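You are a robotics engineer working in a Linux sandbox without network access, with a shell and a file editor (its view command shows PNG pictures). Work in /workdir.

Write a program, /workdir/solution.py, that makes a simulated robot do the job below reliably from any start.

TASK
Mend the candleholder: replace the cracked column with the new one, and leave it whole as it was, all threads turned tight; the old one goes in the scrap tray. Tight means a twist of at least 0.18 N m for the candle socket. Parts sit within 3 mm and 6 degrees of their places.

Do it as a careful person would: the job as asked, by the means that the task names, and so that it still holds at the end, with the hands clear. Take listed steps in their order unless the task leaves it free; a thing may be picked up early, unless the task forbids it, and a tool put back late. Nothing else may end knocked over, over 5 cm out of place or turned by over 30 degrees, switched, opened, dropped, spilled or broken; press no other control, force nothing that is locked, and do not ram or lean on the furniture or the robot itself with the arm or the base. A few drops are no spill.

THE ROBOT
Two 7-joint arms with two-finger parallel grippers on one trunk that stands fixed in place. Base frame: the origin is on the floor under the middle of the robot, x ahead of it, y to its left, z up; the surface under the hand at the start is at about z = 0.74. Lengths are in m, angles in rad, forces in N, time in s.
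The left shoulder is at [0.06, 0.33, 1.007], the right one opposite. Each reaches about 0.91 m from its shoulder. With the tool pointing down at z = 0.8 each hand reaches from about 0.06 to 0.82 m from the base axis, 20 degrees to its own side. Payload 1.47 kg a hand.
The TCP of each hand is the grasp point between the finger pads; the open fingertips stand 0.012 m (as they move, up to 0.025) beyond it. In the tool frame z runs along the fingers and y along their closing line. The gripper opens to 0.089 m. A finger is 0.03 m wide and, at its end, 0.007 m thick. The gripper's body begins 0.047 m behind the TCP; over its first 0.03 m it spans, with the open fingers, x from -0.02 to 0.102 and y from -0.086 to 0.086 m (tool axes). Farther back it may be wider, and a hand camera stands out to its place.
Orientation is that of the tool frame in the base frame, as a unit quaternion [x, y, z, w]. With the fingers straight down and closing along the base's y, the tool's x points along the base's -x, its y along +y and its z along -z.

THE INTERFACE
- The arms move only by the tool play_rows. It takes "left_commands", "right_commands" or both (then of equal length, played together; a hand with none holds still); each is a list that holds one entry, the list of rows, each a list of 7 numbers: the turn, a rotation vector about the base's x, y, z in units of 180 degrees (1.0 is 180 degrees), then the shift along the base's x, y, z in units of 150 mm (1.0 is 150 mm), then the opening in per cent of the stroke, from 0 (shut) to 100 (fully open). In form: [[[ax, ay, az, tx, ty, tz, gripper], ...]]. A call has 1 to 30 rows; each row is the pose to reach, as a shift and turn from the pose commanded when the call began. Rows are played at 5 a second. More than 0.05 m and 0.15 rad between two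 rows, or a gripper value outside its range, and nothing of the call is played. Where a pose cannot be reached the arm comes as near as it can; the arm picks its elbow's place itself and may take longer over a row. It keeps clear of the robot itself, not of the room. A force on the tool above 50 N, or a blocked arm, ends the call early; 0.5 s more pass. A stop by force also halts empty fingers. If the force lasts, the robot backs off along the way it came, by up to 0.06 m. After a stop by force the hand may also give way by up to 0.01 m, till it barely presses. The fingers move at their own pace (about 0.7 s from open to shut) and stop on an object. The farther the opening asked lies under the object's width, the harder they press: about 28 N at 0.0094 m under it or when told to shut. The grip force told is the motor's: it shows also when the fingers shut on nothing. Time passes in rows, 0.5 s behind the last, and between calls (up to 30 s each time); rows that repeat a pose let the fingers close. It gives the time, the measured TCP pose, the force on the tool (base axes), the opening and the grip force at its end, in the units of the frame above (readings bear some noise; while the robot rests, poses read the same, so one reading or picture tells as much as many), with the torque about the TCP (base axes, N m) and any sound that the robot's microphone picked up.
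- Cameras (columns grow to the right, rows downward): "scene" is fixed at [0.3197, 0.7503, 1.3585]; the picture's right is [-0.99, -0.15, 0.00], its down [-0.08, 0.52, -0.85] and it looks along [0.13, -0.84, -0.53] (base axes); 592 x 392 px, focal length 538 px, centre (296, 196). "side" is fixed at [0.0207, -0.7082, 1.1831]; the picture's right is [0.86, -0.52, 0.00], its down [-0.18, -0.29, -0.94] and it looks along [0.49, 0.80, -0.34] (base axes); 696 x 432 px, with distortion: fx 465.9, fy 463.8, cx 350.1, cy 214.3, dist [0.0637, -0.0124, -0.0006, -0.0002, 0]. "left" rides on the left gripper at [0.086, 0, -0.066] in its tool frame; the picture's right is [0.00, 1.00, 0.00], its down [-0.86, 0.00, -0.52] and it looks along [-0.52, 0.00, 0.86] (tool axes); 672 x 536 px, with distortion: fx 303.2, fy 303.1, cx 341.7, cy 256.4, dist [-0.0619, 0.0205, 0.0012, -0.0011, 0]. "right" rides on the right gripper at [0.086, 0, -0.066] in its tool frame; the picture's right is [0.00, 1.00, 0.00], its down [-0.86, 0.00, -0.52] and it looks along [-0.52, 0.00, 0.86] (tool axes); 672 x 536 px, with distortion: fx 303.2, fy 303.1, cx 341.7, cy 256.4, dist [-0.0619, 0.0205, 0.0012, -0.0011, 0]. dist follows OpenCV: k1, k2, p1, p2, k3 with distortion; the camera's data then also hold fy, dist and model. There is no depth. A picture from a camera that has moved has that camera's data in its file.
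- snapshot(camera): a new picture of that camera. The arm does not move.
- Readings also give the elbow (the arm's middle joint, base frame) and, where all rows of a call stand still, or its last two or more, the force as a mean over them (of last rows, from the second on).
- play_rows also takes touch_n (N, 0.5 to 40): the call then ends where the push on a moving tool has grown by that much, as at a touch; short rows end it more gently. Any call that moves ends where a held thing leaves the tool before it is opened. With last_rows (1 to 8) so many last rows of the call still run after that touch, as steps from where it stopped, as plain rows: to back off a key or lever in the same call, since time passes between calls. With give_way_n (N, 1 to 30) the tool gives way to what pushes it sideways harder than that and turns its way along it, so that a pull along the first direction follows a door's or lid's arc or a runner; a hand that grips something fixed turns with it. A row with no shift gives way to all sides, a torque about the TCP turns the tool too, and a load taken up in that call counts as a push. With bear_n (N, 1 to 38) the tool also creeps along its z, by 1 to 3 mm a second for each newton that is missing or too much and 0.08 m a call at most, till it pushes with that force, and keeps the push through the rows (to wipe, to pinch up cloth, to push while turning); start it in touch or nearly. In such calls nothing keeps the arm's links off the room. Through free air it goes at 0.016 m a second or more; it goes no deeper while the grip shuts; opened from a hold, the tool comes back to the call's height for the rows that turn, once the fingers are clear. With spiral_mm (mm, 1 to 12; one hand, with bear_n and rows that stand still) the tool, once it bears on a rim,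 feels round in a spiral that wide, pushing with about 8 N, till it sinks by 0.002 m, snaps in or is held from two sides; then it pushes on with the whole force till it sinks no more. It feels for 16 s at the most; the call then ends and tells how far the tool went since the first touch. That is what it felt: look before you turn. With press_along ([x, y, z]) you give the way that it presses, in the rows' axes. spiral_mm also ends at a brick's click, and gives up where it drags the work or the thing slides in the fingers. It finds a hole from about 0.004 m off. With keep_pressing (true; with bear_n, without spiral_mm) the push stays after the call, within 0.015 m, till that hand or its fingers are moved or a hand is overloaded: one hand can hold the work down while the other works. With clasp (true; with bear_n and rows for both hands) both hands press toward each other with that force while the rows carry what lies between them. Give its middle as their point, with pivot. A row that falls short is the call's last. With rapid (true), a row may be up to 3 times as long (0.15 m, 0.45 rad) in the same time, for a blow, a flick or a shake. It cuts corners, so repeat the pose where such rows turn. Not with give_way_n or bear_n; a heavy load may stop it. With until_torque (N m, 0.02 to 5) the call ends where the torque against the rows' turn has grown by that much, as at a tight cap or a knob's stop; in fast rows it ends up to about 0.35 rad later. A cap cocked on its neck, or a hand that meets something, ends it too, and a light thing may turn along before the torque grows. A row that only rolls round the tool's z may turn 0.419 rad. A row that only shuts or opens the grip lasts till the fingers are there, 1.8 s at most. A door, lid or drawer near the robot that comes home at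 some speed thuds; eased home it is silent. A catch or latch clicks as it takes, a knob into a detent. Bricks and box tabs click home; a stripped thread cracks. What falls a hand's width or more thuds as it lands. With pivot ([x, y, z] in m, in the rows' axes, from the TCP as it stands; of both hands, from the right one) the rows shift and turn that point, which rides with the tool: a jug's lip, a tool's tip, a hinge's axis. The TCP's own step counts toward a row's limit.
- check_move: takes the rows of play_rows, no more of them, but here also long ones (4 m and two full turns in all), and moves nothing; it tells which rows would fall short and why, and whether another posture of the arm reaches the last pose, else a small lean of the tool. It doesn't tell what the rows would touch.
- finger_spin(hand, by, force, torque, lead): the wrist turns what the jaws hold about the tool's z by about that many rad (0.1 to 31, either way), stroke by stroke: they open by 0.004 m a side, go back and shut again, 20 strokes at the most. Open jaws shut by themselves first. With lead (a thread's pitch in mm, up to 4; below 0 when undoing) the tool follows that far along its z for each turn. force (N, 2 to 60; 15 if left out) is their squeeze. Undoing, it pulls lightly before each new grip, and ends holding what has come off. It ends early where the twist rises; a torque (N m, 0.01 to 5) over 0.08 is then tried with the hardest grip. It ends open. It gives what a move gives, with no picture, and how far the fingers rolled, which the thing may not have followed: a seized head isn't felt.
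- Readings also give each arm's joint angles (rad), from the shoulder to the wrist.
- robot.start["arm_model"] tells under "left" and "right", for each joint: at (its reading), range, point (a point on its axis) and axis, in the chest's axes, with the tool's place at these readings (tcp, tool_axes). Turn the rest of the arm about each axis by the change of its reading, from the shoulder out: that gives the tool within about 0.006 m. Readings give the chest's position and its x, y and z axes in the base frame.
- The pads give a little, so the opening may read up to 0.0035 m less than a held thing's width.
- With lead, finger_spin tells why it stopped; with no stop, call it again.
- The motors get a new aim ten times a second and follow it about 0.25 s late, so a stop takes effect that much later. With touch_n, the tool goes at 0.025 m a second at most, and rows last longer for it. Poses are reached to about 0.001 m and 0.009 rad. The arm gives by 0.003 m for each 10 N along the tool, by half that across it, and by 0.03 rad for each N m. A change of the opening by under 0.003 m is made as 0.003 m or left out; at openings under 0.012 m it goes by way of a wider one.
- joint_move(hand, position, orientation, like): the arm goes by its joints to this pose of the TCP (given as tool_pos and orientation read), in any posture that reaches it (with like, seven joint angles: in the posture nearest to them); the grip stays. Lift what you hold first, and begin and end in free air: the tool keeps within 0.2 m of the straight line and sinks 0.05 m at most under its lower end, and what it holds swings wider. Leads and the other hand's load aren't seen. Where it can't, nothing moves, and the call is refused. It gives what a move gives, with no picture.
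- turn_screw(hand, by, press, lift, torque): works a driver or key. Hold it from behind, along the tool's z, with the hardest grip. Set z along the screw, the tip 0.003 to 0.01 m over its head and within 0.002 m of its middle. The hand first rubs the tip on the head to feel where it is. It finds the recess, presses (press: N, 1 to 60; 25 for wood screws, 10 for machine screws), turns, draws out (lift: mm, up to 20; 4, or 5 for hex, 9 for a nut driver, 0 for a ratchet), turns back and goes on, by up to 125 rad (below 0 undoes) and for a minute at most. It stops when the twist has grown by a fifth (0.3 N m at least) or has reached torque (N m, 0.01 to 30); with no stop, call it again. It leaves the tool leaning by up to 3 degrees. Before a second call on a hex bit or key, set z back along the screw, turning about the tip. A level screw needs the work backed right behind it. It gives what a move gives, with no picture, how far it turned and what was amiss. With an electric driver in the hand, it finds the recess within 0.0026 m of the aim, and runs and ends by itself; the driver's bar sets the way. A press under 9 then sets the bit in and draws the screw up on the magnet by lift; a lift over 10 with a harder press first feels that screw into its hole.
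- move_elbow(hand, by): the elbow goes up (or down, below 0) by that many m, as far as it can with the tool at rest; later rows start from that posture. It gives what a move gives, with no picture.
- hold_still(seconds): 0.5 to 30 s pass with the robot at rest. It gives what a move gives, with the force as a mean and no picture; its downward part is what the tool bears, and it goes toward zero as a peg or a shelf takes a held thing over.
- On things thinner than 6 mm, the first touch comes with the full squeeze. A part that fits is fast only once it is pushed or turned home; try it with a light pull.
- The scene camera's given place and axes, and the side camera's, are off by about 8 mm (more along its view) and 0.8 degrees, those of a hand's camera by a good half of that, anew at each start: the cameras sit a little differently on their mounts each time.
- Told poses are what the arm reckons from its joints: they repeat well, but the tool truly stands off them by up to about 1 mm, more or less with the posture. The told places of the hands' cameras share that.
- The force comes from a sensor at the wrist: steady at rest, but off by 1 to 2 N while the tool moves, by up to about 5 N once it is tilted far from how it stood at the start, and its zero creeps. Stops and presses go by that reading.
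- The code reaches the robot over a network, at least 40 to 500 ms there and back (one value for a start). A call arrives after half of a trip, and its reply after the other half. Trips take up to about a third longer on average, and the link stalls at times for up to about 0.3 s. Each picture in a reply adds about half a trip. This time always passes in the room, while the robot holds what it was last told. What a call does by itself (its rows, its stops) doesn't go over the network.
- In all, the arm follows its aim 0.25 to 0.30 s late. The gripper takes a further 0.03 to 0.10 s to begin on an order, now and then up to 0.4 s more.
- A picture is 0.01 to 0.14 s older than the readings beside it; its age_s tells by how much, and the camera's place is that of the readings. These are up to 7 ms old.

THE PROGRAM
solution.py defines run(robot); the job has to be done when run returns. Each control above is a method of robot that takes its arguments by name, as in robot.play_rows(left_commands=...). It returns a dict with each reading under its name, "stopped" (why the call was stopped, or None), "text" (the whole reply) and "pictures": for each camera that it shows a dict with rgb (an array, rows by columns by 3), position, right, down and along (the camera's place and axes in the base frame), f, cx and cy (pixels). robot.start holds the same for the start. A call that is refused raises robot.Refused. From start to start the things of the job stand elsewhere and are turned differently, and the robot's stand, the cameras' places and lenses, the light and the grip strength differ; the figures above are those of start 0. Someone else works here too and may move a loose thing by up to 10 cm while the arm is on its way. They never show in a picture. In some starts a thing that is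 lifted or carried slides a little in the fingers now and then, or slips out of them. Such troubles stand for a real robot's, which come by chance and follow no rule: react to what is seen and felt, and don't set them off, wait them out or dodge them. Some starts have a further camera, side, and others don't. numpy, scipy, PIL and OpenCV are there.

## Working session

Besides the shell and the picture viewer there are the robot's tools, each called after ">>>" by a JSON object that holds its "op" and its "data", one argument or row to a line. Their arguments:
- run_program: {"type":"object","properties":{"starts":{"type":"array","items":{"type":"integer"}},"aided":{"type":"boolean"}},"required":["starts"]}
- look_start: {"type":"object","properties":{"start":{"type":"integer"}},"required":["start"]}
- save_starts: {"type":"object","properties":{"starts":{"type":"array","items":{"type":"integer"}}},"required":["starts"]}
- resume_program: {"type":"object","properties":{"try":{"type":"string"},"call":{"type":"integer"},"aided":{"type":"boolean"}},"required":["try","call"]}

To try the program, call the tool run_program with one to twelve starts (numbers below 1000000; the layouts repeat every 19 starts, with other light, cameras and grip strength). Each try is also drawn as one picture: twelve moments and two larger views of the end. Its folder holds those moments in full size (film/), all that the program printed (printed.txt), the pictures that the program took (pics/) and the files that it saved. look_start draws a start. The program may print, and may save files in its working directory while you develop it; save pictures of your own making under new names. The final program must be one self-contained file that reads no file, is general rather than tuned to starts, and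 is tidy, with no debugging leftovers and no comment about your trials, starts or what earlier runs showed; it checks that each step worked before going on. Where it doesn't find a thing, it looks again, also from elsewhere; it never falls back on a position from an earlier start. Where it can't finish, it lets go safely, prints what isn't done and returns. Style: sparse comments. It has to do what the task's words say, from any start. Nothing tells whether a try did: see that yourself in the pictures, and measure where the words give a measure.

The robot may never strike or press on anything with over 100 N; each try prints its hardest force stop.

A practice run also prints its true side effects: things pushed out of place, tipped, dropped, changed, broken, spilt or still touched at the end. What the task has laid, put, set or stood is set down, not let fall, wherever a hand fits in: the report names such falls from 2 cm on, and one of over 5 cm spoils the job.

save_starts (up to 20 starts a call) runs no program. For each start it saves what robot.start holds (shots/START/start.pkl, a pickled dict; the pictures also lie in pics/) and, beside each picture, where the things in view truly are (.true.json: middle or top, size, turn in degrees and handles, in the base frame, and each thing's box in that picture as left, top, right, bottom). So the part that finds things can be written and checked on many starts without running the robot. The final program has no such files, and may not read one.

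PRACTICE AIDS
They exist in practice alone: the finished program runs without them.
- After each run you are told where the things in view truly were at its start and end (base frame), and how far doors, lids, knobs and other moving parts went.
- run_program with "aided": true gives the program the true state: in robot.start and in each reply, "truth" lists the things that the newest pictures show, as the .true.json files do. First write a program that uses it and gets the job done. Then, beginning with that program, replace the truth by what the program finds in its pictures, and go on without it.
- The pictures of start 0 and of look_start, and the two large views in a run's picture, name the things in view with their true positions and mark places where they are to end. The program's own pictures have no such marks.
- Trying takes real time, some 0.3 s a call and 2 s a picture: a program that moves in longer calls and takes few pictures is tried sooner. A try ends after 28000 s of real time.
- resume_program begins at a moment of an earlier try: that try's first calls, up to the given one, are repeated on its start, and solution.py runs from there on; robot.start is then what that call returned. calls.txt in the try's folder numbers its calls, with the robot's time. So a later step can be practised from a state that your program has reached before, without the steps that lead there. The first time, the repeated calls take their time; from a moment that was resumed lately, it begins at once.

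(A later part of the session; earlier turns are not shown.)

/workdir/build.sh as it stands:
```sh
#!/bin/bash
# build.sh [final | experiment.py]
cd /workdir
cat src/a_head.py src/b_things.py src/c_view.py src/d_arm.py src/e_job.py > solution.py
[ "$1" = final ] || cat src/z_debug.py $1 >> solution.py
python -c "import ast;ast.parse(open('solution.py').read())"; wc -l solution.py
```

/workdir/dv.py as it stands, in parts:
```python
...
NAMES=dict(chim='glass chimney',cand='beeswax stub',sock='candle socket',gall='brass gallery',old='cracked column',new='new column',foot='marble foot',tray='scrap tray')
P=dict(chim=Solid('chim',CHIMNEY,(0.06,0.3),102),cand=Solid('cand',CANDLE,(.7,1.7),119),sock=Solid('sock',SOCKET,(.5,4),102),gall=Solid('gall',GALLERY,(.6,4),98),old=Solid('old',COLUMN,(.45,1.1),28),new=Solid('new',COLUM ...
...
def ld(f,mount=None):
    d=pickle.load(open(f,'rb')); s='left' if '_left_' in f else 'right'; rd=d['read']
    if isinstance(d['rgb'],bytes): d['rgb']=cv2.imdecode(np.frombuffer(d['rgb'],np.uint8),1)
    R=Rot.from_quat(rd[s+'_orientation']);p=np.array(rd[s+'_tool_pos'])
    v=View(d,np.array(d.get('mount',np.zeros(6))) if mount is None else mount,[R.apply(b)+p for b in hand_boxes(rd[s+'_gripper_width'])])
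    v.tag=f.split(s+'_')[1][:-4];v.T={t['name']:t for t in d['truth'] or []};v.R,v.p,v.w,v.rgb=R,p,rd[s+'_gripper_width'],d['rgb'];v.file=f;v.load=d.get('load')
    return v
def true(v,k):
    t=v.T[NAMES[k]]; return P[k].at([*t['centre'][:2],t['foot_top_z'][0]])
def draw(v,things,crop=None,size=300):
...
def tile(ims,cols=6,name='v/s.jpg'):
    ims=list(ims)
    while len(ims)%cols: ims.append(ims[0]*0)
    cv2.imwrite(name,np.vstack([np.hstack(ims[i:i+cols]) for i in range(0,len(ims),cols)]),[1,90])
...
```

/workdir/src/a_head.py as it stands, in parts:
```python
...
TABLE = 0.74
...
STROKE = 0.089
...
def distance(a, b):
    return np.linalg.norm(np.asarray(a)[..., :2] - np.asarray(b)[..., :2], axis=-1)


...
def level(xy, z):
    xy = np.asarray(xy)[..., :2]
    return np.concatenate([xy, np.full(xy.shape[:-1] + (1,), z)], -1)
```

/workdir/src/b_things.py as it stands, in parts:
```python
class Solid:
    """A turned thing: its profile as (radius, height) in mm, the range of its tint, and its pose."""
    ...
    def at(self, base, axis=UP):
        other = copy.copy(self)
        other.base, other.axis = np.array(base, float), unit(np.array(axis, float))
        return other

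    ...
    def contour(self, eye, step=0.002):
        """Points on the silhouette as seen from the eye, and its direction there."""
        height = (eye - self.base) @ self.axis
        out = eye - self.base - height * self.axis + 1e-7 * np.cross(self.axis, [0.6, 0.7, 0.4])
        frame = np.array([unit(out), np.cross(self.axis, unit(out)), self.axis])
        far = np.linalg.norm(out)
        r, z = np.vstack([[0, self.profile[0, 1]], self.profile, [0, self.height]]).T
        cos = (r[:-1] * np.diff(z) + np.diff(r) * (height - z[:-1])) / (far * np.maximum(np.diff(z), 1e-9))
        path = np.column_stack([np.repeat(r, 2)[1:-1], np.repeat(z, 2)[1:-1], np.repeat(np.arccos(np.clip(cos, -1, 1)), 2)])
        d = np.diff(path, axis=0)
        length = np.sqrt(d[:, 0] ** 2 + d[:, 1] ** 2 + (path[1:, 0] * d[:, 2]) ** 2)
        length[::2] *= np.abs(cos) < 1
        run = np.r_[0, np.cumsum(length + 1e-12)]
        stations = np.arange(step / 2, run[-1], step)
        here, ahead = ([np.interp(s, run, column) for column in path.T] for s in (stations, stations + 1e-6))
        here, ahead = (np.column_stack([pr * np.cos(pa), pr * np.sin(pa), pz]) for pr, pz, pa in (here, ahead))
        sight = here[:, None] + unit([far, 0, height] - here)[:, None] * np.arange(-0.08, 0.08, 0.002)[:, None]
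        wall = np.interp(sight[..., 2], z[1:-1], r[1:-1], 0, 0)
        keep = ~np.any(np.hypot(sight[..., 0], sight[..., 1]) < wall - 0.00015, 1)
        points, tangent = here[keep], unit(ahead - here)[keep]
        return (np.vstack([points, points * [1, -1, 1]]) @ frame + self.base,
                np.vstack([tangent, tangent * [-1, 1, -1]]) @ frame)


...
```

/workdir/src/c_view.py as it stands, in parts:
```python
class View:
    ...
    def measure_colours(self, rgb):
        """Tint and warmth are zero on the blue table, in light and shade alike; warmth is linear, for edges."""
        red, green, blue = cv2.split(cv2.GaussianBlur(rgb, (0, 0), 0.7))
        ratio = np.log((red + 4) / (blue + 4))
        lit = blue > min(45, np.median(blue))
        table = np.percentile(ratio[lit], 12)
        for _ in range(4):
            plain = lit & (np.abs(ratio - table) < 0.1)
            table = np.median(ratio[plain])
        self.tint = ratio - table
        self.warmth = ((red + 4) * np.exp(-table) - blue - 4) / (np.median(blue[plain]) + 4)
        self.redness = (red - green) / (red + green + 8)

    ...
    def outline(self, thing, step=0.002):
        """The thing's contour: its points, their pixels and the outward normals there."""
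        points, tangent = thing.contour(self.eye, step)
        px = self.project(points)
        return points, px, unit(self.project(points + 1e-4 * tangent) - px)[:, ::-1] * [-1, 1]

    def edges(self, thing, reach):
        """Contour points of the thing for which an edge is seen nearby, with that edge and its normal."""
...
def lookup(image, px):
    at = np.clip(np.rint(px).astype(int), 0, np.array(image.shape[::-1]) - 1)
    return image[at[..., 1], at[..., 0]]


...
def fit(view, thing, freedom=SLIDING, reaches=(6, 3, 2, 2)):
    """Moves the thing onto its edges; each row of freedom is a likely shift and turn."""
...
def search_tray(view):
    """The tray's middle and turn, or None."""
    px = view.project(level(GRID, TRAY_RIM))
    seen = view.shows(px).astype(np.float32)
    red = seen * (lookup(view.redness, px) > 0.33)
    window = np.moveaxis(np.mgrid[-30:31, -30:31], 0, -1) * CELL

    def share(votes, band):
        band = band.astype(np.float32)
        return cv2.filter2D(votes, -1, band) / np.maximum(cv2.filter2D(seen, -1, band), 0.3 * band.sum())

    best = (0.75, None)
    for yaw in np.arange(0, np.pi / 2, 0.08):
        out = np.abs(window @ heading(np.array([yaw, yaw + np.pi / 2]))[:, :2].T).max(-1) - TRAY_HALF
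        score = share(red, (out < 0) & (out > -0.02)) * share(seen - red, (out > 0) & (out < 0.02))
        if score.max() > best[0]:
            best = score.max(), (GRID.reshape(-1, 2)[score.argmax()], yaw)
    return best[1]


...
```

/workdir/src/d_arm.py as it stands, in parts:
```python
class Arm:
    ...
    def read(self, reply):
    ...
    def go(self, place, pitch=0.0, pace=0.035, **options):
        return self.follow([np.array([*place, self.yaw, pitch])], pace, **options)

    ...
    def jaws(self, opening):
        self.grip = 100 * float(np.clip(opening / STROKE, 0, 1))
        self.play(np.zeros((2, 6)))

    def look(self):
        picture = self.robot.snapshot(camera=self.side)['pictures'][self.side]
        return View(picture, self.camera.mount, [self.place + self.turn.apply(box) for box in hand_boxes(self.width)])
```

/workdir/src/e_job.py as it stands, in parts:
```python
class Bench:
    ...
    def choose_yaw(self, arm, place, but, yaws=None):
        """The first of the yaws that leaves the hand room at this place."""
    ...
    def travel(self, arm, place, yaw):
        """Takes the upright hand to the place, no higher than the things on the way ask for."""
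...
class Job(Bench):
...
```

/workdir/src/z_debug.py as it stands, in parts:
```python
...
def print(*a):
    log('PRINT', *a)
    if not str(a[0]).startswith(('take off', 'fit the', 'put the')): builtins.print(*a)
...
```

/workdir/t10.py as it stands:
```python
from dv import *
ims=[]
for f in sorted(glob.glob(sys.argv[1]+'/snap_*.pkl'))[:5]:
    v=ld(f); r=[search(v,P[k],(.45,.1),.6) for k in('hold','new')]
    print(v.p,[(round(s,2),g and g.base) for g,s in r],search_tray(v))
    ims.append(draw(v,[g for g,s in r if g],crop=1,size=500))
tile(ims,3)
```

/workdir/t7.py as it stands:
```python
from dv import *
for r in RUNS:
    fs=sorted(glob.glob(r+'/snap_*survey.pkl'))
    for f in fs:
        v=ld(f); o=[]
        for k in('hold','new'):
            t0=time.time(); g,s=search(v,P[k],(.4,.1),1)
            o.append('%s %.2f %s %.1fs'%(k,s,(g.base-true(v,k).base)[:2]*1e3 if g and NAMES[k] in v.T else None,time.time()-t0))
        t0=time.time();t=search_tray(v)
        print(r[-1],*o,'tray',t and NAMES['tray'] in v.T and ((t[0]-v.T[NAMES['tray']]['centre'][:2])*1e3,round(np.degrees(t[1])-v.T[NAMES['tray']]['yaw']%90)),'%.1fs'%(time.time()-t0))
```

View /workdir/v/s.jpg

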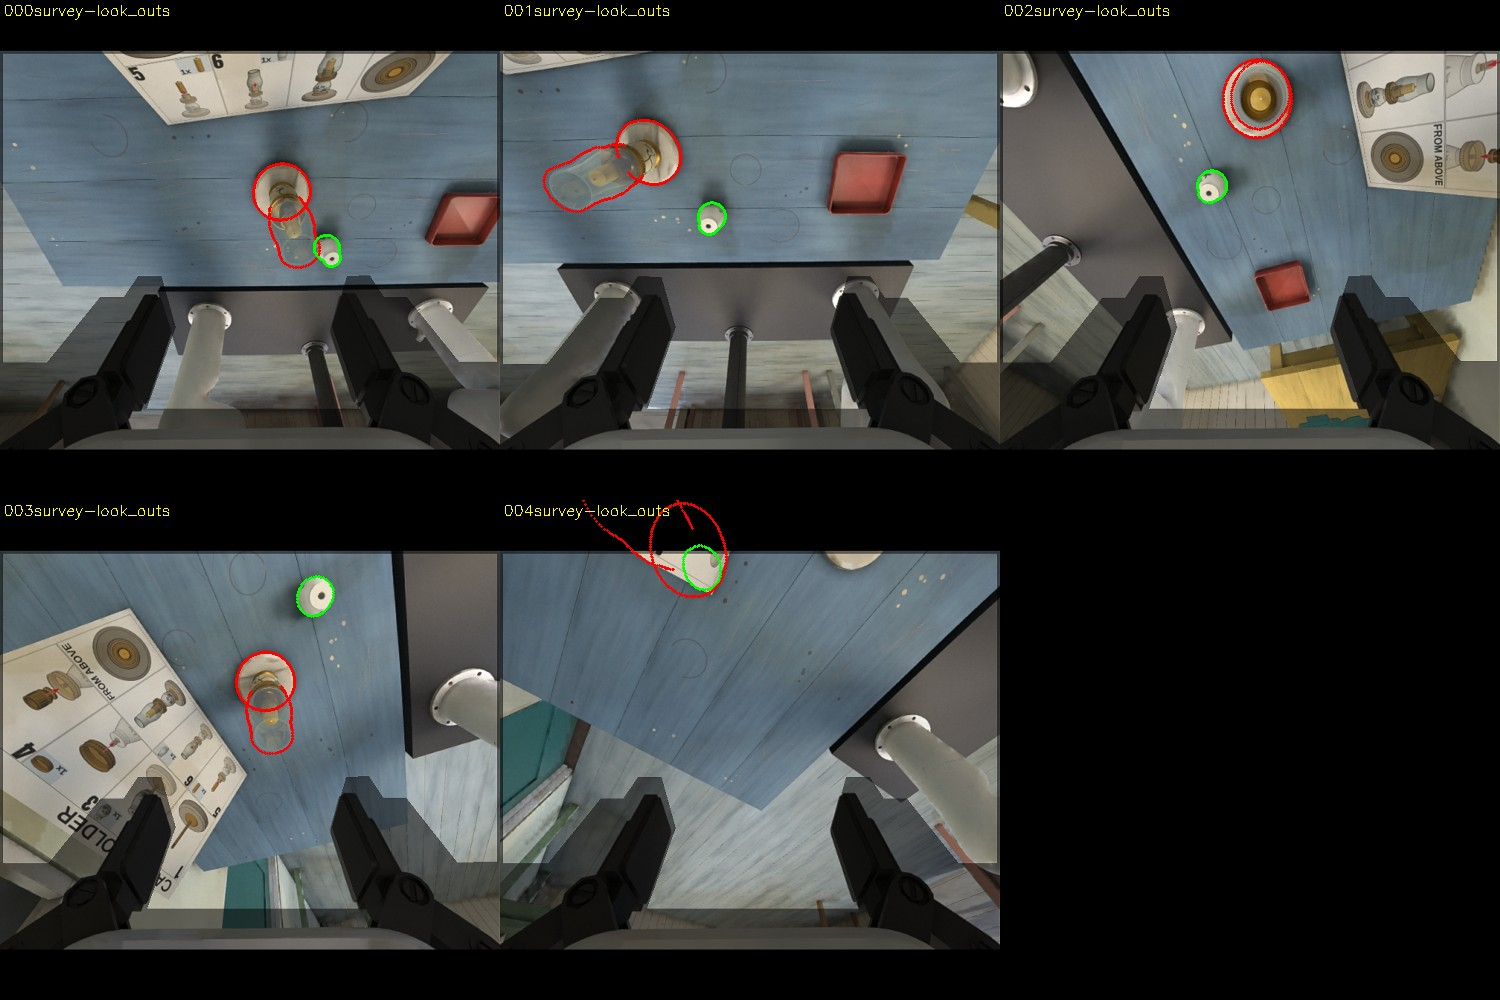

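```bash
cd /workdir && python - <<'E'
s=open('src/c_view.py').read()
s=s.replace("self.redness = (red - green) / (red + green + 8)","self.red = (red + 4) * (blue + 4) > 1.25 * (green + 4) ** 2")
s=s.replace("(lookup(view.redness, px) > 0.33)","lookup(view.red, px)")
open('src/c_view.py','w').write(s)
s=open('src/b_things.py').read()
s=s.replace("np.arange(-0.08, 0.08, 0.002)[:, None]","span[:, None]").replace("        sight = here","        span = np.linspace(-1, 1, 81) * max(0.08, self.height)\n        sight = here")
open('src/b_things.py','w').write(s)
E
python t10.py runs/012_start2; python t7.py | awk '{print $1,$3,$(NF-5),$(NF-4),$(NF-3),$(NF-2),$(NF-1)}' | paste - - ; ./build.sh
```

```text
[0.5  0.2  1.12] [(np.float64(0.72), array([0.44, 0.15, 0.74])), (np.float64(0.95), array([0.32, 0.04, 0.74]))] (array([ 0.38, -0.24]), np.float64(0.0))
[ 0.42 -0.05  1.12] [(np.float64(0.85), array([0.43, 0.15, 0.74])), (np.float64(0.98), array([0.31, 0.04, 0.74]))] (array([ 0.38, -0.26]), np.float64(0.0))
[0.4  0.05 1.12] [(np.float64(1.0), array([0.43, 0.14, 0.74])), (np.float64(0.96), array([0.31, 0.03, 0.74]))] None
[0.45 0.1  1.12] [(np.float64(0.92), array([0.45, 0.15, 0.74])), (np.float64(0.99), array([0.32, 0.04, 0.74]))] None
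[0.45 0.4  1.12] [(np.float64(0.25), array([0.63, 0.31, 0.74])), (np.float64(0.47), array([0.59, 0.33, 0.74]))] None
1 0.91 864.5 ] 0.4s tray False	1 0.96 0.3s tray (array([0., 2.]), 1)
2 0.76 6.47 -1.89] 0.4s tray None	2 0.82 tray (array([ 4., -2.]), 0)
3 0.85 [7.21 2.49] 0.4s tray None	3 0.92 tray (array([ 3., -1.]), 0)
4 0.98 [-0.24 -7.35] 0.5s tray False	4 0.97 0.4s tray (array([-4., -2.]), 0)
5 1.00 [-3.48 -0.78] 0.5s tray False	5 0.98 0.5s tray (array([-4., 2.]), 0)
6 0.67 2.56 -1.33] 0.5s tray False	6 0.78 tray (array([ 0., -2.]), 0)
7 0.88 2.88 -0.58] 0.4s tray False	7 0.96 0.5s tray (array([-2., 0.]), 0)
8 0.68 [10.07 -4.51] 0.4s tray False	8 0.79 tray (array([ 6., -10.]), 0)
9 0.75 [3.32 7.85] 0.5s tray False	9 0.83 0.6s tray (array([6., 7.]), -2)
1000 solution.py
```

>>> {"op": "run_program", "data": {
  "starts": [2],
  "aided": true
}}

```text
start 2: the program ran to its end; ended at 117 s after 69 calls; force stops 0; side effects: lamp chimney is still touched; picture: runs/013_start2/film.png
truly, at the start (base frame, m): marble foot middle [0.441, 0.143, 0.796], turned -106.0 degrees; new column middle [0.317, 0.036, 0.775], turned -170.0 degrees; brass gallery middle [0.441, 0.143, 0.846], turned -106.0 degrees; beeswax stub middle [0.441, 0.143, 0.889], turned -106.0 degrees; glass chimney middle [0.441, 0.143, 0.902], turned -106.0 degrees; candle socket middle [0.441, 0.143, 0.862], turned -106.0 degrees; cracked column middle [0.441, 0.143, 0.803], turned -106.0 degrees; lamp scrap top [0.38, -0.27, 0.744], turned -90.0 degrees; scrap tray middle [0.38, -0.27, 0.754], turned -90.0 degrees; leaflet middle [0.686, 0.151, 0.873], turned -84.0 degrees
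truly, at the end (base frame, m): marble foot middle [0.441, 0.143, 0.796], turned -106.0 degrees; new column middle [0.317, 0.036, 0.775], turned -170.0 degrees; brass gallery middle [0.441, 0.143, 0.846], turned -106.0 degrees; beeswax stub middle [0.441, 0.143, 0.889], turned -106.0 degrees; glass chimney middle [0.273, 0.167, 0.81], turned -106.0 degrees; candle socket middle [0.441, 0.143, 0.862], turned -106.0 degrees; cracked column middle [0.441, 0.143, 0.803], turned -106.0 degrees; lamp scrap top [0.38, -0.27, 0.744], turned -90.0 degrees; leaflet middle [0.686, 0.151, 0.873], turned -84.0 degrees; scrap tray middle [0.38, -0.27, 0.754], turned -90.0 degrees
chimney: it did not touch down
chimney: it did not touch down
chimney: it did not touch down
chimney: it did not touch down
chimney: it did not touch down
chimney: it did not touch down
chimney: it did not touch down
chimney: it did not touch down
chimney: it did not touch down
chimney: it did not touch down
Not done: could not take off the chimney: too many mishaps with the chimney
t 116.9 calls 69 pics 20 cpu 9
```

```bash
cd /workdir && head -32 runs/013_start2/log.txt | cut -c1-220
```

```text
12 27.0   cal [ 0.79  3.37 -5.39] [1.   0.52 0.04] [ -0.   -0.7 -46. ]
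12 27.0 PRINT take off the chimney
18 38.2   cal [ 0.03  2.47 -5.64] [ 0.86  0.68 -0.01] [  0.   -0.6 -46. ]
20 43.4    . {'touch_n': 5} False [0.4407, 0.1416, 0.9453] F [0.0, -0.1, 0.2] Tz 0.0 w 0.089 j7 -1.031 footyaw -106.0 ['take_off', 'go']
21 43.4   foot True [441.3 143.9] [  0.3   0.9 -46. ]
26 53.5   HELD glass chimney [ 1.7  0.1 43.5] tilt 0 w 0.0506 z 1.0455 ['take_off', 'draw_off', 'shift']
26 53.5    . {'touch_n': 6} False [0.441, 0.1435, 1.0455] F [0.3, 0.0, -1.0] Tz 0.0 w 0.0506 j7 -1.018 footyaw -106.0 ['take_off', 'draw_off', 'shift']
27 53.5   insp chimney False 0.77 d [-0.88  0.19 14.39] lean 21.3 xy [-0.79  0.25] err [ -0.2   2.5 -14.3] 8
28 55.8    . {'touch_n': 6} False [0.4409, 0.1438, 1.0669] F [-0.1, -0.2, -1.1] Tz 0.0 w 0.0506 j7 -1.018 footyaw -106.0 ['take_off', 'draw_off', 'shift']
29 55.8   insp chimney False 0.76 d [-0.51  0.17 14.66] lean 21.1 xy [-0.42  0.23] err [ -0.2   1.4 -14.2] 9
31 59.2   insp chimney False 0.80 d [-1.17  1.   21.81] lean 8.9 xy [-1.08  1.06] err [ -0.6   1.9 -21.9] 10
32 61.1   SLID glass chimney [ 1.3  0.1 43.8] tilt 9 w 0.0506 z 0.8921 ['park', 'set_down', 'go']
33 63.8    . {'touch_n': 3} False [0.2723, 0.1754, 0.8529] F [0.3, -0.5, -0.8] Tz -0.01 w 0.0506 j7 -0.824 footyaw -106.0 ['park', 'set_down', 'shift']
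33 63.8 PRINT chimney: it did not touch down
34 65.4   SLID glass chimney [ 0.8 -0.2 43.6] tilt 0 w 0.0506 z 0.8956 ['park', 'carry', 'travel']
35 65.4   insp chimney False 0.80 d [-1.45  0.44 21.78] lean 8.8 xy [-1.36  0.5 ] err [ -0.8   2.2 -21.6] 11
36 66.8   SLID glass chimney [ 1.3  0.6 43.3] tilt 9 w 0.0506 z 0.8947 ['park', 'set_down', 'go']
37 69.7    . {'touch_n': 3} False [0.2732, 0.1748, 0.8524] F [0.4, -0.3, -0.8] Tz -0.01 w 0.0506 j7 -0.81 footyaw -106.0 ['park', 'set_down', 'shift']
37 69.7 PRINT chimney: it did not touch down
38 71.3   SLID glass chimney [ 1.8 -0.3 43.7] tilt 0 w 0.0506 z 0.8957 ['park', 'carry', 'travel']
39 71.3   insp chimney False 0.79 d [-1.43  0.44 21.85] lean 8.7 xy [-1.34  0.5 ] err [ -0.8   3.  -21.6] 12
40 72.7   SLID glass chimney [ 1.1 -0.2 43.9] tilt 8 w 0.0506 z 0.8953 ['park', 'set_down', 'go']
41 75.6    . {'touch_n': 3} False [0.2725, 0.1753, 0.8525] F [0.1, -0.3, -0.9] Tz -0.01 w 0.0506 j7 -0.819 footyaw -106.0 ['park', 'set_down', 'shift']
41 75.6 PRINT chimney: it did not touch down
42 77.2   SLID glass chimney [ 1.5 -0.5 44. ] tilt 0 w 0.0506 z 0.896 ['park', 'carry', 'travel']
43 77.2   insp chimney False 0.77 d [-1.11  0.9  21.74] lean 8.8 xy [-1.02  0.96] err [ -0.4   2.5 -21.1] 13
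44 78.6   SLID glass chimney [ 1.4 -0.4 43.5] tilt 9 w 0.0506 z 0.8958 ['park', 'set_down', 'go']
45 81.5    . {'touch_n': 3} False [0.2732, 0.1751, 0.852] F [0.3, -0.4, -1.0] Tz -0.01 w 0.0506 j7 -0.817 footyaw -106.0 ['park', 'set_down', 'shift']
45 81.5 PRINT chimney: it did not touch down
46 83.1   SLID glass chimney [ 1.6  0.  43.1] tilt 0 w 0.0506 z 0.8951 ['park', 'carry', 'travel']
47 83.1   insp chimney False 0.78 d [-1.24  1.04 21.94] lean 8.8 xy [-1.15  1.1 ] err [ -1.1   2.7 -22.2] 14
48 84.6   SLID glass chimney [ 1.4  0.4 43.2] tilt 9 w 0.0506 z 0.8955 ['park', 'set_down', 'go']
```

```bash
cd /workdir && cat > x1.py <<'E'
_insp = Job.inspect
def _passive(s, arm):
    load = arm.load; v, ok = _insp(s, arm); arm.load = load
    return v, True
Job.inspect = _passive
_pick = Job.pick
def around(s, arm, part):
    t = s.loose[part]; arm.jaws(STROKE)
    for z in (t.top + 0.045, TABLE + part.hold + 0.004):
        for yaw in (0.25 * np.pi, 0.5 * np.pi, 0.75 * np.pi, np.pi, 1.25 * np.pi, 1.5 * np.pi):
            p = level(t.base, z)
            if s.choose_yaw(arm, p, part, [yaw]) is None: continue
            s.travel(arm, level(p, t.top + 0.045), yaw)
            if z < t.top + 0.04: arm.go(p)
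            arm.look()
def _p(s, arm, part):
    if part is not s.new: around(s, arm, part)
    return _pick(s, arm, part)
Job.pick = _p
E
./build.sh x1.py
```

```text
1019 solution.py
```

>>> {"op": "run_program", "data": {
  "starts": [2,9,8],
  "aided": true
}}

```text
start 2: the program ran to its end; ended at 692 s after 416 calls; force stops 0; side effects: none; picture: runs/014_start2/film.png
truly, at the start (base frame, m): marble foot middle [0.441, 0.143, 0.796], turned -106.0 degrees; new column middle [0.317, 0.036, 0.775], turned -170.0 degrees; brass gallery middle [0.441, 0.143, 0.846], turned -106.0 degrees; beeswax stub middle [0.441, 0.143, 0.889], turned -106.0 degrees; glass chimney middle [0.441, 0.143, 0.902], turned -106.0 degrees; candle socket middle [0.441, 0.143, 0.862], turned -106.0 degrees; cracked column middle [0.441, 0.143, 0.803], turned -106.0 degrees; lamp scrap top [0.38, -0.27, 0.744], turned -90.0 degrees; scrap tray middle [0.38, -0.27, 0.754], turned -90.0 degrees; leaflet middle [0.686, 0.151, 0.873], turned -84.0 degrees
truly, at the end (base frame, m): marble foot middle [0.442, 0.142, 0.796], turned -106.0 degrees; new column middle [0.442, 0.142, 0.803], turned -171.0 degrees; brass gallery middle [0.441, 0.142, 0.846], turned -106.0 degrees; beeswax stub middle [0.442, 0.143, 0.889], turned -105.0 degrees; glass chimney middle [0.443, 0.143, 0.902], turned -106.0 degrees; candle socket middle [0.442, 0.142, 0.862], turned 139.0 degrees; cracked column middle [0.371, -0.259, 0.779], turned -105.0 degrees; lamp scrap top [0.38, -0.27, 0.744], turned -90.0 degrees; scrap tray middle [0.38, -0.27, 0.754], turned -90.0 degrees
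socket tightened with 0.31 N m
The candleholder is mended.
t 692.5 calls 416 pics 111 cpu 22

start 9: the program ran to its end; ended at 118 s after 85 calls; force stops 0; side effects: lamp chimney is still touched; picture: runs/014_start9/film.png
truly, at the start (base frame, m): marble foot middle [0.517, 0.265, 0.796], turned -85.0 degrees; new column middle [0.297, 0.14, 0.775], turned -10.0 degrees; brass gallery middle [0.517, 0.265, 0.846], turned -85.0 degrees; beeswax stub middle [0.517, 0.265, 0.889], turned -85.0 degrees; glass chimney middle [0.517, 0.265, 0.902], turned -85.0 degrees; candle socket middle [0.517, 0.265, 0.862], turned -85.0 degrees; cracked column middle [0.517, 0.265, 0.803], turned -85.0 degrees; lamp scrap top [0.374, -0.063, 0.744], turned 71.0 degrees; scrap tray middle [0.374, -0.063, 0.754], turned 71.0 degrees
truly, at the end (base frame, m): marble foot middle [0.517, 0.265, 0.796], turned -85.0 degrees; new column middle [0.297, 0.14, 0.775], turned -10.0 degrees; brass gallery middle [0.517, 0.265, 0.846], turned -85.0 degrees; beeswax stub middle [0.517, 0.265, 0.889], turned -86.0 degrees; glass chimney middle [0.368, 0.346, 0.832], turned -87.0 degrees; candle socket middle [0.517, 0.265, 0.862], turned -85.0 degrees; cracked column middle [0.517, 0.265, 0.803], turned -85.0 degrees; lamp scrap top [0.374, -0.063, 0.744], turned 71.0 degrees; leaflet middle [0.78, 0.34, 0.873], turned -91.0 degrees; scrap tray middle [0.374, -0.063, 0.754], turned 71.0 degrees
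chimney: something is in its way
chimney: something is in its way
chimney: something is in its way
chimney: something is in its way
chimney: something is in its way
chimney: something is in its way
chimney: something is in its way
chimney: something is in its way
chimney: something is in its way
chimney: something is in its way
Not done: could not take off the chimney: too many mishaps with the chimney
t 118.4 calls 85 pics 29 cpu 19

start 8: the program ran to its end; ended at 773 s after 427 calls; force stops 0; side effects: none; picture: runs/014_start8/film.png
truly, at the start (base frame, m): marble foot middle [0.539, 0.044, 0.796], turned -117.0 degrees; new column middle [0.35, -0.089, 0.775], turned 76.0 degrees; brass gallery middle [0.539, 0.044, 0.846], turned -117.0 degrees; beeswax stub middle [0.539, 0.044, 0.889], turned -117.0 degrees; glass chimney middle [0.539, 0.044, 0.902], turned -117.0 degrees; candle socket middle [0.539, 0.044, 0.862], turned -117.0 degrees; cracked column middle [0.539, 0.044, 0.803], turned -117.0 degrees; lamp scrap top [0.43, -0.27, 0.744], turned -90.0 degrees; scrap tray middle [0.43, -0.27, 0.754], turned -90.0 degrees
truly, at the end (base frame, m): marble foot middle [0.543, 0.042, 0.796], turned -123.0 degrees; new column middle [0.543, 0.043, 0.803], turned 71.0 degrees; brass gallery middle [0.543, 0.043, 0.846], turned 53.0 degrees; beeswax stub middle [0.543, 0.043, 0.889], turned -118.0 degrees; glass chimney middle [0.543, 0.042, 0.902], turned -117.0 degrees; candle socket middle [0.543, 0.042, 0.862], turned 124.0 degrees; cracked column middle [0.418, -0.26, 0.779], turned -117.0 degrees; lamp scrap top [0.43, -0.27, 0.744], turned -90.0 degrees; scrap tray middle [0.43, -0.27, 0.754], turned -90.0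 degrees
socket tightened with 0.35 N m
The candleholder is mended.
t 773.2 calls 427 pics 117 cpu 21
```

```bash
cd /workdir && sed -n 1,22p runs/014_start9/log.txt | cut -c1-190; echo; grep -E "cal |insp|PRINT|spiral|TEXT|POSTURE|MOVED|SLID|assemble', 'shift" runs/014_start2/log.txt | cut -c1-150
```

```text
12 28.1   cal [-4.16  4.57 -2.25] [1.39 0.03 0.02] [ -0.3   1.  -46. ]
12 28.1 PRINT take off the chimney
18 39.7   cal [-5.18  4.9  -2.09] [ 1.44  0.34 -0.41] [ -0.4   0.8 -46. ]
20 45.1    . {'touch_n': 5} False [0.5165, 0.2665, 0.9447] F [0.0, 0.3, -0.3] Tz 0.0 w 0.0888 j7 -1.438 footyaw -85.0 ['take_off', 'go']
21 45.1   foot True [516.81 266.77] [ -0.2   1.8 -46. ]
24 53.4   HELD glass chimney [ 1.9  0.9 70.2] tilt 0 w 0.0449 z 1.0472 ['take_off', 'draw_off', 'shift']
24 53.4    . {'touch_n': 6} False [0.5165, 0.2669, 1.0472] F [0.3, 0.3, -1.2] Tz -0.01 w 0.0449 j7 -1.422 footyaw -85.0 ['take_off', 'draw_off', 'shift']
25 53.4   insp chimney False 0.99 d [-2.78 -0.22 28.52] lean -1.4 xy [-2.34 -0.09] err [ 1.   4.2 -1.3] 8
26 57.5   SLID glass chimney [ 5.9 -1.  69.2] tilt 5 w 0.0449 z 0.8722 ['park', 'carry', 'travel']
27 57.5   insp chimney False 1.00 d [ 1.24 -1.53 27.35] lean -6.7 xy [ 1.67 -1.41] err [ 0.4  4.2 -1.2] 9
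29 60.5    . {'touch_n': 3} True [0.3686, 0.3528, 0.8716] F [0.2, -0.1, -1.0] Tz 0.0 w 0.0449 j7 -1.501 footyaw -85.0 ['park', 'set_down', 'shift']
30 60.5   insp chimney False 1.00 d [ 0.88 -1.46 27.58] lean -6.6 xy [ 1.31 -1.34] err [ 1.1  4.5 -1. ] 10
31 62.1 PRINT chimney: something is in its way
33 63.6   insp chimney False 1.00 d [ 1.02 -1.2  27.5 ] lean -6.6 xy [ 1.46 -1.08] err [ 0.3  4.7 -1.1] 11
35 66.6    . {'touch_n': 3} True [0.3694, 0.3523, 0.8716] F [-0.2, 0.1, 0.2] Tz 0.0 w 0.0449 j7 -1.501 footyaw -85.0 ['park', 'set_down', 'shift']
36 66.6   insp chimney False 1.00 d [ 0.96 -0.95 27.67] lean -6.5 xy [ 1.4  -0.83] err [ 1.1  5.  -1.1] 12
37 68.3 PRINT chimney: something is in its way
39 69.8   insp chimney False 1.00 d [ 0.76 -0.98 27.37] lean -6.5 xy [ 1.19 -0.86] err [ 0.9  4.6 -0.8] 13
41 72.9    . {'touch_n': 3} True [0.3686, 0.3521, 0.8712] F [0.5, 0.0, -1.0] Tz 0.0 w 0.0449 j7 -1.499 footyaw -85.0 ['park', 'set_down', 'shift']
42 72.9   insp chimney False 1.00 d [ 1.05 -0.87 27.42] lean -6.4 xy [ 1.48 -0.75] err [ 0.2  4.7 -1.2] 14
43 74.6 PRINT chimney: something is in its way
45 76.1   insp chimney False 1.00 d [ 0.69 -1.   27.21] lean -6.5 xy [ 1.12 -0.88] err [ 0.6  5.  -0.8] 15

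12 27.6   cal [ 2.05  4.89 -5.18] [1.26 0.09 0.68] [ -0.2  -0.8 -46. ]
12 27.6 PRINT take off the chimney
18 38.9   cal [ 3.3   3.11 -5.49] [ 0.95 -0.47  1.99] [  0.1  -0.7 -46. ]
25 52.2   insp chimney False 0.73 d [-1.11  0.01 14.62] lean 21.2 xy [-0.93  0.08] err [  0.2   2.7 -14.6] 8
27 56.1   insp chimney False 0.91 d [-2.5  -0.35 -1.32] lean -0.7 xy [-2.32 -0.29] err [0.2 3.9 1.5] 9
32 62.2 PRINT take off the candle
38 73.5   cal [ 5.56 -4.53 -7.3 ] [-0.39 -0.67  1.37] [ -0.   -0.5 -46. ]
47 85.8   insp candle True 0.94 d [0.38 0.68 0.65] lean 0.2 xy [-0.26  0.71] err [-1.2 -0.1 -1. ] 14
49 89.2   insp candle True 0.88 d [-0.33  0.9   0.81] lean 1.1 xy [-0.97  0.93] err [-0.7  0.7 -0.2] 15
54 95.5 PRINT take off the candle socket
60 106.8   cal [ 3.67 -5.65 -7.27] [-0.56 -0.24  1.02] [ -0.   -0.6 -46. ]
109 182.4   MOVED candle socket [0.441, 0.142, 0.867] -> [0.441, 0.143, 0.872] -14.0 tilt 0 hand [0.4408, 0.1429, 0.8964] ['take_off', 'unscrew', 'shi
112 185.2   insp candle socket True 0.98 d [-0.23 -0.59 -0.36] lean -0.0 xy [-0.75 -0.46] err [-0.7 -0.2 -0.1] 26
114 189.9   insp candle socket True 0.92 d [-0.98  0.25 -0.54] lean 0.1 xy [-1.5   0.38] err [-0.5 -0.5  1. ] 27
119 196.0 PRINT take off the gallery
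124 204.1   cal [ 2.33 -5.44 -7.17] [-0.51  0.09  0.68] [  0.1  -0.7 -46. ]
133 216.2   insp gallery True 1.00 d [ 0.85  0.39 -0.51] lean 0.6 xy [1.45 0.37] err [ 0.2 -0.1  0.2] 32
135 220.0   insp gallery True 0.97 d [ 0.65  0.18 -0.25] lean 0.2 xy [1.24 0.15] err [-0.5 -0.7  0. ] 33
140 226.2 PRINT put the cracked column in the tray
146 237.8   cal [ 2.23 -5.57 -7.1 ] [-0.52  0.12  0.64] [  0.1  -0.7 -46. ]
153 252.3   insp cracked column True 0.92 d [-0.19  0.31  0.2 ] lean -0.9 xy [-0.48  0.33] err [0.2 0.3 0.1] 38
158 260.1   insp cracked column False 0.50 d [-7.88 -0.14  1.68] lean 12.0 xy [-8.16 -0.11] err [-0.6  7.5 -1.1] 41
163 268.4 PRINT fit the new column
175 285.8   insp new column True 0.97 d [-0.02 -0.14 -0.06] lean -0.3 xy [-0.21 -0.14] err [-0.2 -0.4  0.6] 45
177 289.1   insp new column True 1.00 d [-0.38 -0.08  0.15] lean -0.8 xy [-0.56 -0.09] err [ 0.2  0.2 -0.5] 46
179 295.8    . {'touch_n': 7} True [0.4415, 0.142, 0.8066] F [-0.7, 0.1, 0.3] Tz -0.01 w 0.0531 j7 -1.096 footyaw -106.0 ['assemble', 'shift']
181 298.1 PRINT fit the gallery
216 363.0   insp gallery True 0.99 d [ 0.68 -0.02 -0.3 ] lean 0.1 xy [ 0.43 -0.  ] err [-0.1 -0.5  0.5] 58
218 366.9   insp gallery True 0.99 d [ 0.68  0.04 -0.28] lean 0.5 xy [0.43 0.06] err [-0.1 -1.   0.7] 59
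222 371.5    . {'touch_n': 7} True [0.4421, 0.1417, 0.8758] F [-0.7, 0.1, -0.5] Tz -0.01 w 0.0602 j7 -1.117 footyaw -106.0 ['assemble', 'shift']
223 374.6   TEXT ['the left tool went since the first touch: [-0.0015, 0.0008, -0.0136]', 'stopped in row 5 (left hand): it sank and bears again, or i
223 374.6    . {'bear_n': 8, 'spiral_mm': 4} True [0.4406, 0.1425, 0.8624] F [0.0, 0.2, 0.6] Tz -0.01 w 0.0602 j7 -1.121 footyaw -106.0 ['assemble']
225 376.9 PRINT fit the candle socket
266 439.4   insp candle socket True 0.90 d [-0.15 -0.    0.05] lean -0.0 xy [-0.02 -0.  ] err [-1.7 -0.1 -0.1] 73
268 443.7   insp candle socket True 0.89 d [-0.07  0.33  0.19] lean -0.0 xy [0.06 0.33] err [ 0.2  1.2 -0.5] 74
272 448.8    . {'touch_n': 7} True [0.4413, 0.1441, 0.8906] F [-0.9, 2.3, 0.4] Tz -0.01 w 0.0294 j7 -1.124 footyaw -106.0 ['assemble', 'shift']
319 528.4 PRINT socket tightened with 0.31 N m
321 530.6 PRINT fit the candle
358 597.0   insp candle True 0.92 d [-0.84  0.02  0.1 ] lean 1.1 xy [-0.99 -0.11] err [ 0.1 -0.9  0.1] 93
360 600.6   insp candle True 0.93 d [-0.3   0.32  0.11] lean 0.4 xy [-0.45  0.2 ] err [ 0.5 -1.9 -0. ] 94
362 604.4    . {'touch_n': 7} True [0.4419, 0.1411, 0.9109] F [-0.3, -3.1, -0.2] Tz 0.0 w 0.0211 j7 -1.124 footyaw -106.0 ['assemble', 'shift']
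364 606.8 PRINT fit the chimney
406 674.2   insp chimney True 0.92 d [ 0.54 -0.13  0.1 ] lean 0.1 xy [ 0.19 -0.07] err [ 0.2 -0.5  0.1] 109
408 677.6   insp chimney True 0.77 d [-0.39  0.37 -0.02] lean -0.6 xy [-0.73  0.43] err [-0.9 -0.3  0.5] 110
412 686.3    . {'touch_n': 7} True [0.443, 0.1419, 0.9451] F [-0.3, -0.1, 0.3] Tz 0.01 w 0.0509 j7 -1.136 footyaw -106.0 ['assemble', 'shift']
416 692.5 PRINT The candleholder is mended.
```

```bash
cd /workdir && cat > t11.py <<'E'
from dv import *
from scipy.spatial import cKDTree
k=sys.argv[1]; prof=np.array(eval(sys.argv[2]),float)/1e3 if len(sys.argv)>2 else P[k].profile
items=[]
for r in('runs/014_start2','runs/014_start8'):
    vs=[]
    for f in sorted(glob.glob(r+'/snap_*around*.pkl')):
        v=ld(f)
        if NAMES[k] in v.T and distance(true(v,k).base,v.p)<.005 and true(v,k).base[2]<.745: vs.append(v)
    items.append((vs,true(vs[0],k).base))
n=prof.size; x=np.r_[prof.ravel(),np.concatenate([i[1][:2] for i in items])];x0=x.copy()
def S(x,j):
    p=x[:n].reshape(-1,2).copy();p[0,1]=0;p[-1,1]=prof[-1,1]
    return Solid(k,p*1e3,P[k].tint).at([*x[n+2*j:n+2*j+2],.74])
for reach in (6,4,3,2,2):
    obs=[(j,v,v.edges(S(x,j),reach)[1]) for j,(vs,b) in enumerate(items) for v in vs]
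    def res(x,per=False):
        out=[]
        for j,v,q in obs:
            _,px,nn=v.outline(S(x,j),.0007); i=cKDTree(px).query(q)[1]; out.append(((q-px[i])*nn[i]).sum(1))
        return out if per else np.concatenate(out+[(x-x0)[:n]/.002])
    for it in range(2):
        r=res(x);J=np.array([(res(x+1e-4*e)-r)/1e-4 for e in np.eye(len(x))]).T
        w=1/np.sqrt(1+(r/(.25*reach))**2); w[-n:]=1
        x=x-np.linalg.lstsq(J*w[:,None],r*w,rcond=None)[0]
print(k,'res %.2f %.2f'%(np.median(abs(r)),np.percentile(abs(r),90)),[tuple(a) for a in np.round(S(x,0).profile*1e3,1).tolist()],(x-x0)[n:]*1e3)
ims=[]
for j,(vs,b) in enumerate(items):
    t=S(x,j); e=np.array([v.R.inv().apply(fit(v,t).base-t.base)[:2] for v in vs])*1e3
    print(' tool x',e[:,0],'y',e[:,1])
    if j==0:
        for v in (vs[1],vs[-2]):
            im=draw(v,[t],size=480); ims.append(im)
tile(ims,2,f'v/p_{k}.jpg')
E
python t11.py chim "[(25.2,0),(25.1,12),(28,22),(31,33),(32,45),(30.5,60),(27,78),(24.5,92),(23.5,105),(24,120)]" & python t11.py cand; wait; python t11.py sock "[(12,0),(12,3),(8,6),(8,10),(13.4,13),(14.8,18),(14.8,36),(15,40)]" & python t11.py gall; wait; python -c "
import cv2,numpy as np
a=[cv2.imread(f'v/p_{k}.jpg') for k in('chim','cand','sock','gall')]
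cv2.imwrite('v/s.jpg',np.vstack([np.hstack(a[:2]),np.hstack(a[2:])]))"
```

```text
cand res 0.40 1.00 [(9.1, 0.0), (11.1, 4.0), (10.6, 56.6), (5.9, 60.0)] [-0.31 -0.56  0.21  0.13]
 tool x [-0.12  0.11  0.08 -0.04 -0.05  0.08  0.1   0.18  0.2  -0.26] y [-0.13 -0.13  0.05 -0.11 -0.15 -0.27 -0.2  -0.11 -0.17 -0.36]
 tool x [ 0.38  0.33  0.28 -0.17 -0.13  0.03  0.41  0.06  0.28 -0.23 -0.38 -0.48] y [-0.46 -0.27  0.11 -0.14 -0.23 -0.65 -0.47 -0.24 -0.18 -0.07 -0.49 -0.56]
chim res 0.70 1.92 [(25.3, 0.0), (25.2, 12.1), (28.1, 22.1), (31.1, 33.2), (31.9, 44.4), (30.7, 60.3), (26.9, 78.1), (24.5, 92.0), (23.4, 105.2), (23.1, 120.0)] [-0.3  -0.37  0.11  0.09]
 tool x [ 0.55  0.32  0.05 -0.51 -0.49 -0.34 -0.41 -0.48  0.26 -0.04 -0.49 -1.44] y [-0.07  0.17  0.55  0.29 -0.13 -0.22 -0.37 -0.08  0.55  0.18 -0.32 -0.44]
 tool x [-0.27  0.03  0.08 -0.26  0.08  0.09 -0.88 -0.83 -0.59 -0.23 -0.28 -1.33] y [-0.35 -0.03 -0.34 -0.04 -0.57 -0.27 -0.52 -0.25 -0.48 -0.42 -0.68 -0.55]
gall res 0.56 1.46 [(28.3, 0.0), (29.5, 4.0), (30.7, 17.0)] [-0.64 -0.22  0.25 -0.34]
 tool x [ 0.23 -0.    0.23  0.01 -0.02 -0.6  -0.19 -0.33 -0.3 ] y [-0.17 -0.11 -0.19 -0.07 -0.03 -0.38 -0.12 -0.26 -0.36]
 tool x [-0.01  0.32  0.08 -0.4  -0.28 -0.06 -0.42 -0.09 -0.38 -0.41 -0.38 -0.49] y [-0.39 -0.3  -0.32 -0.3  -0.18 -0.43 -0.48 -0.4  -0.21 -0.2  -0.34 -0.5 ]
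sock res 0.52 1.49 [(11.3, 0.0), (13.2, 3.1), (8.5, 7.7), (7.7, 11.9), (12.4, 12.1), (14.8, 22.0), (14.7, 36.8), (15.1, 40.0)] [-0.33  0.06  0.1   0.14]
 tool x [-0.05  0.31  0.19 -0.06 -0.05  0.27 -0.41 -0.41 -0.05 -0.17 -0.43] y [-0.29 -0.57  0.05  0.09 -0.13 -0.36 -0.1  -0.08 -0.21  0.09 -0.23]
 tool x [ 0.17  0.16 -0.13 -0.16 -0.1  -0.06  0.01 -0.11 -0.23 -0.22 -0.16] y [-0.57 -0.58 -0.31 -0.19 -0.07 -0.5  -0.65 -0.43 -0.1  -0.06 -0.62]
```

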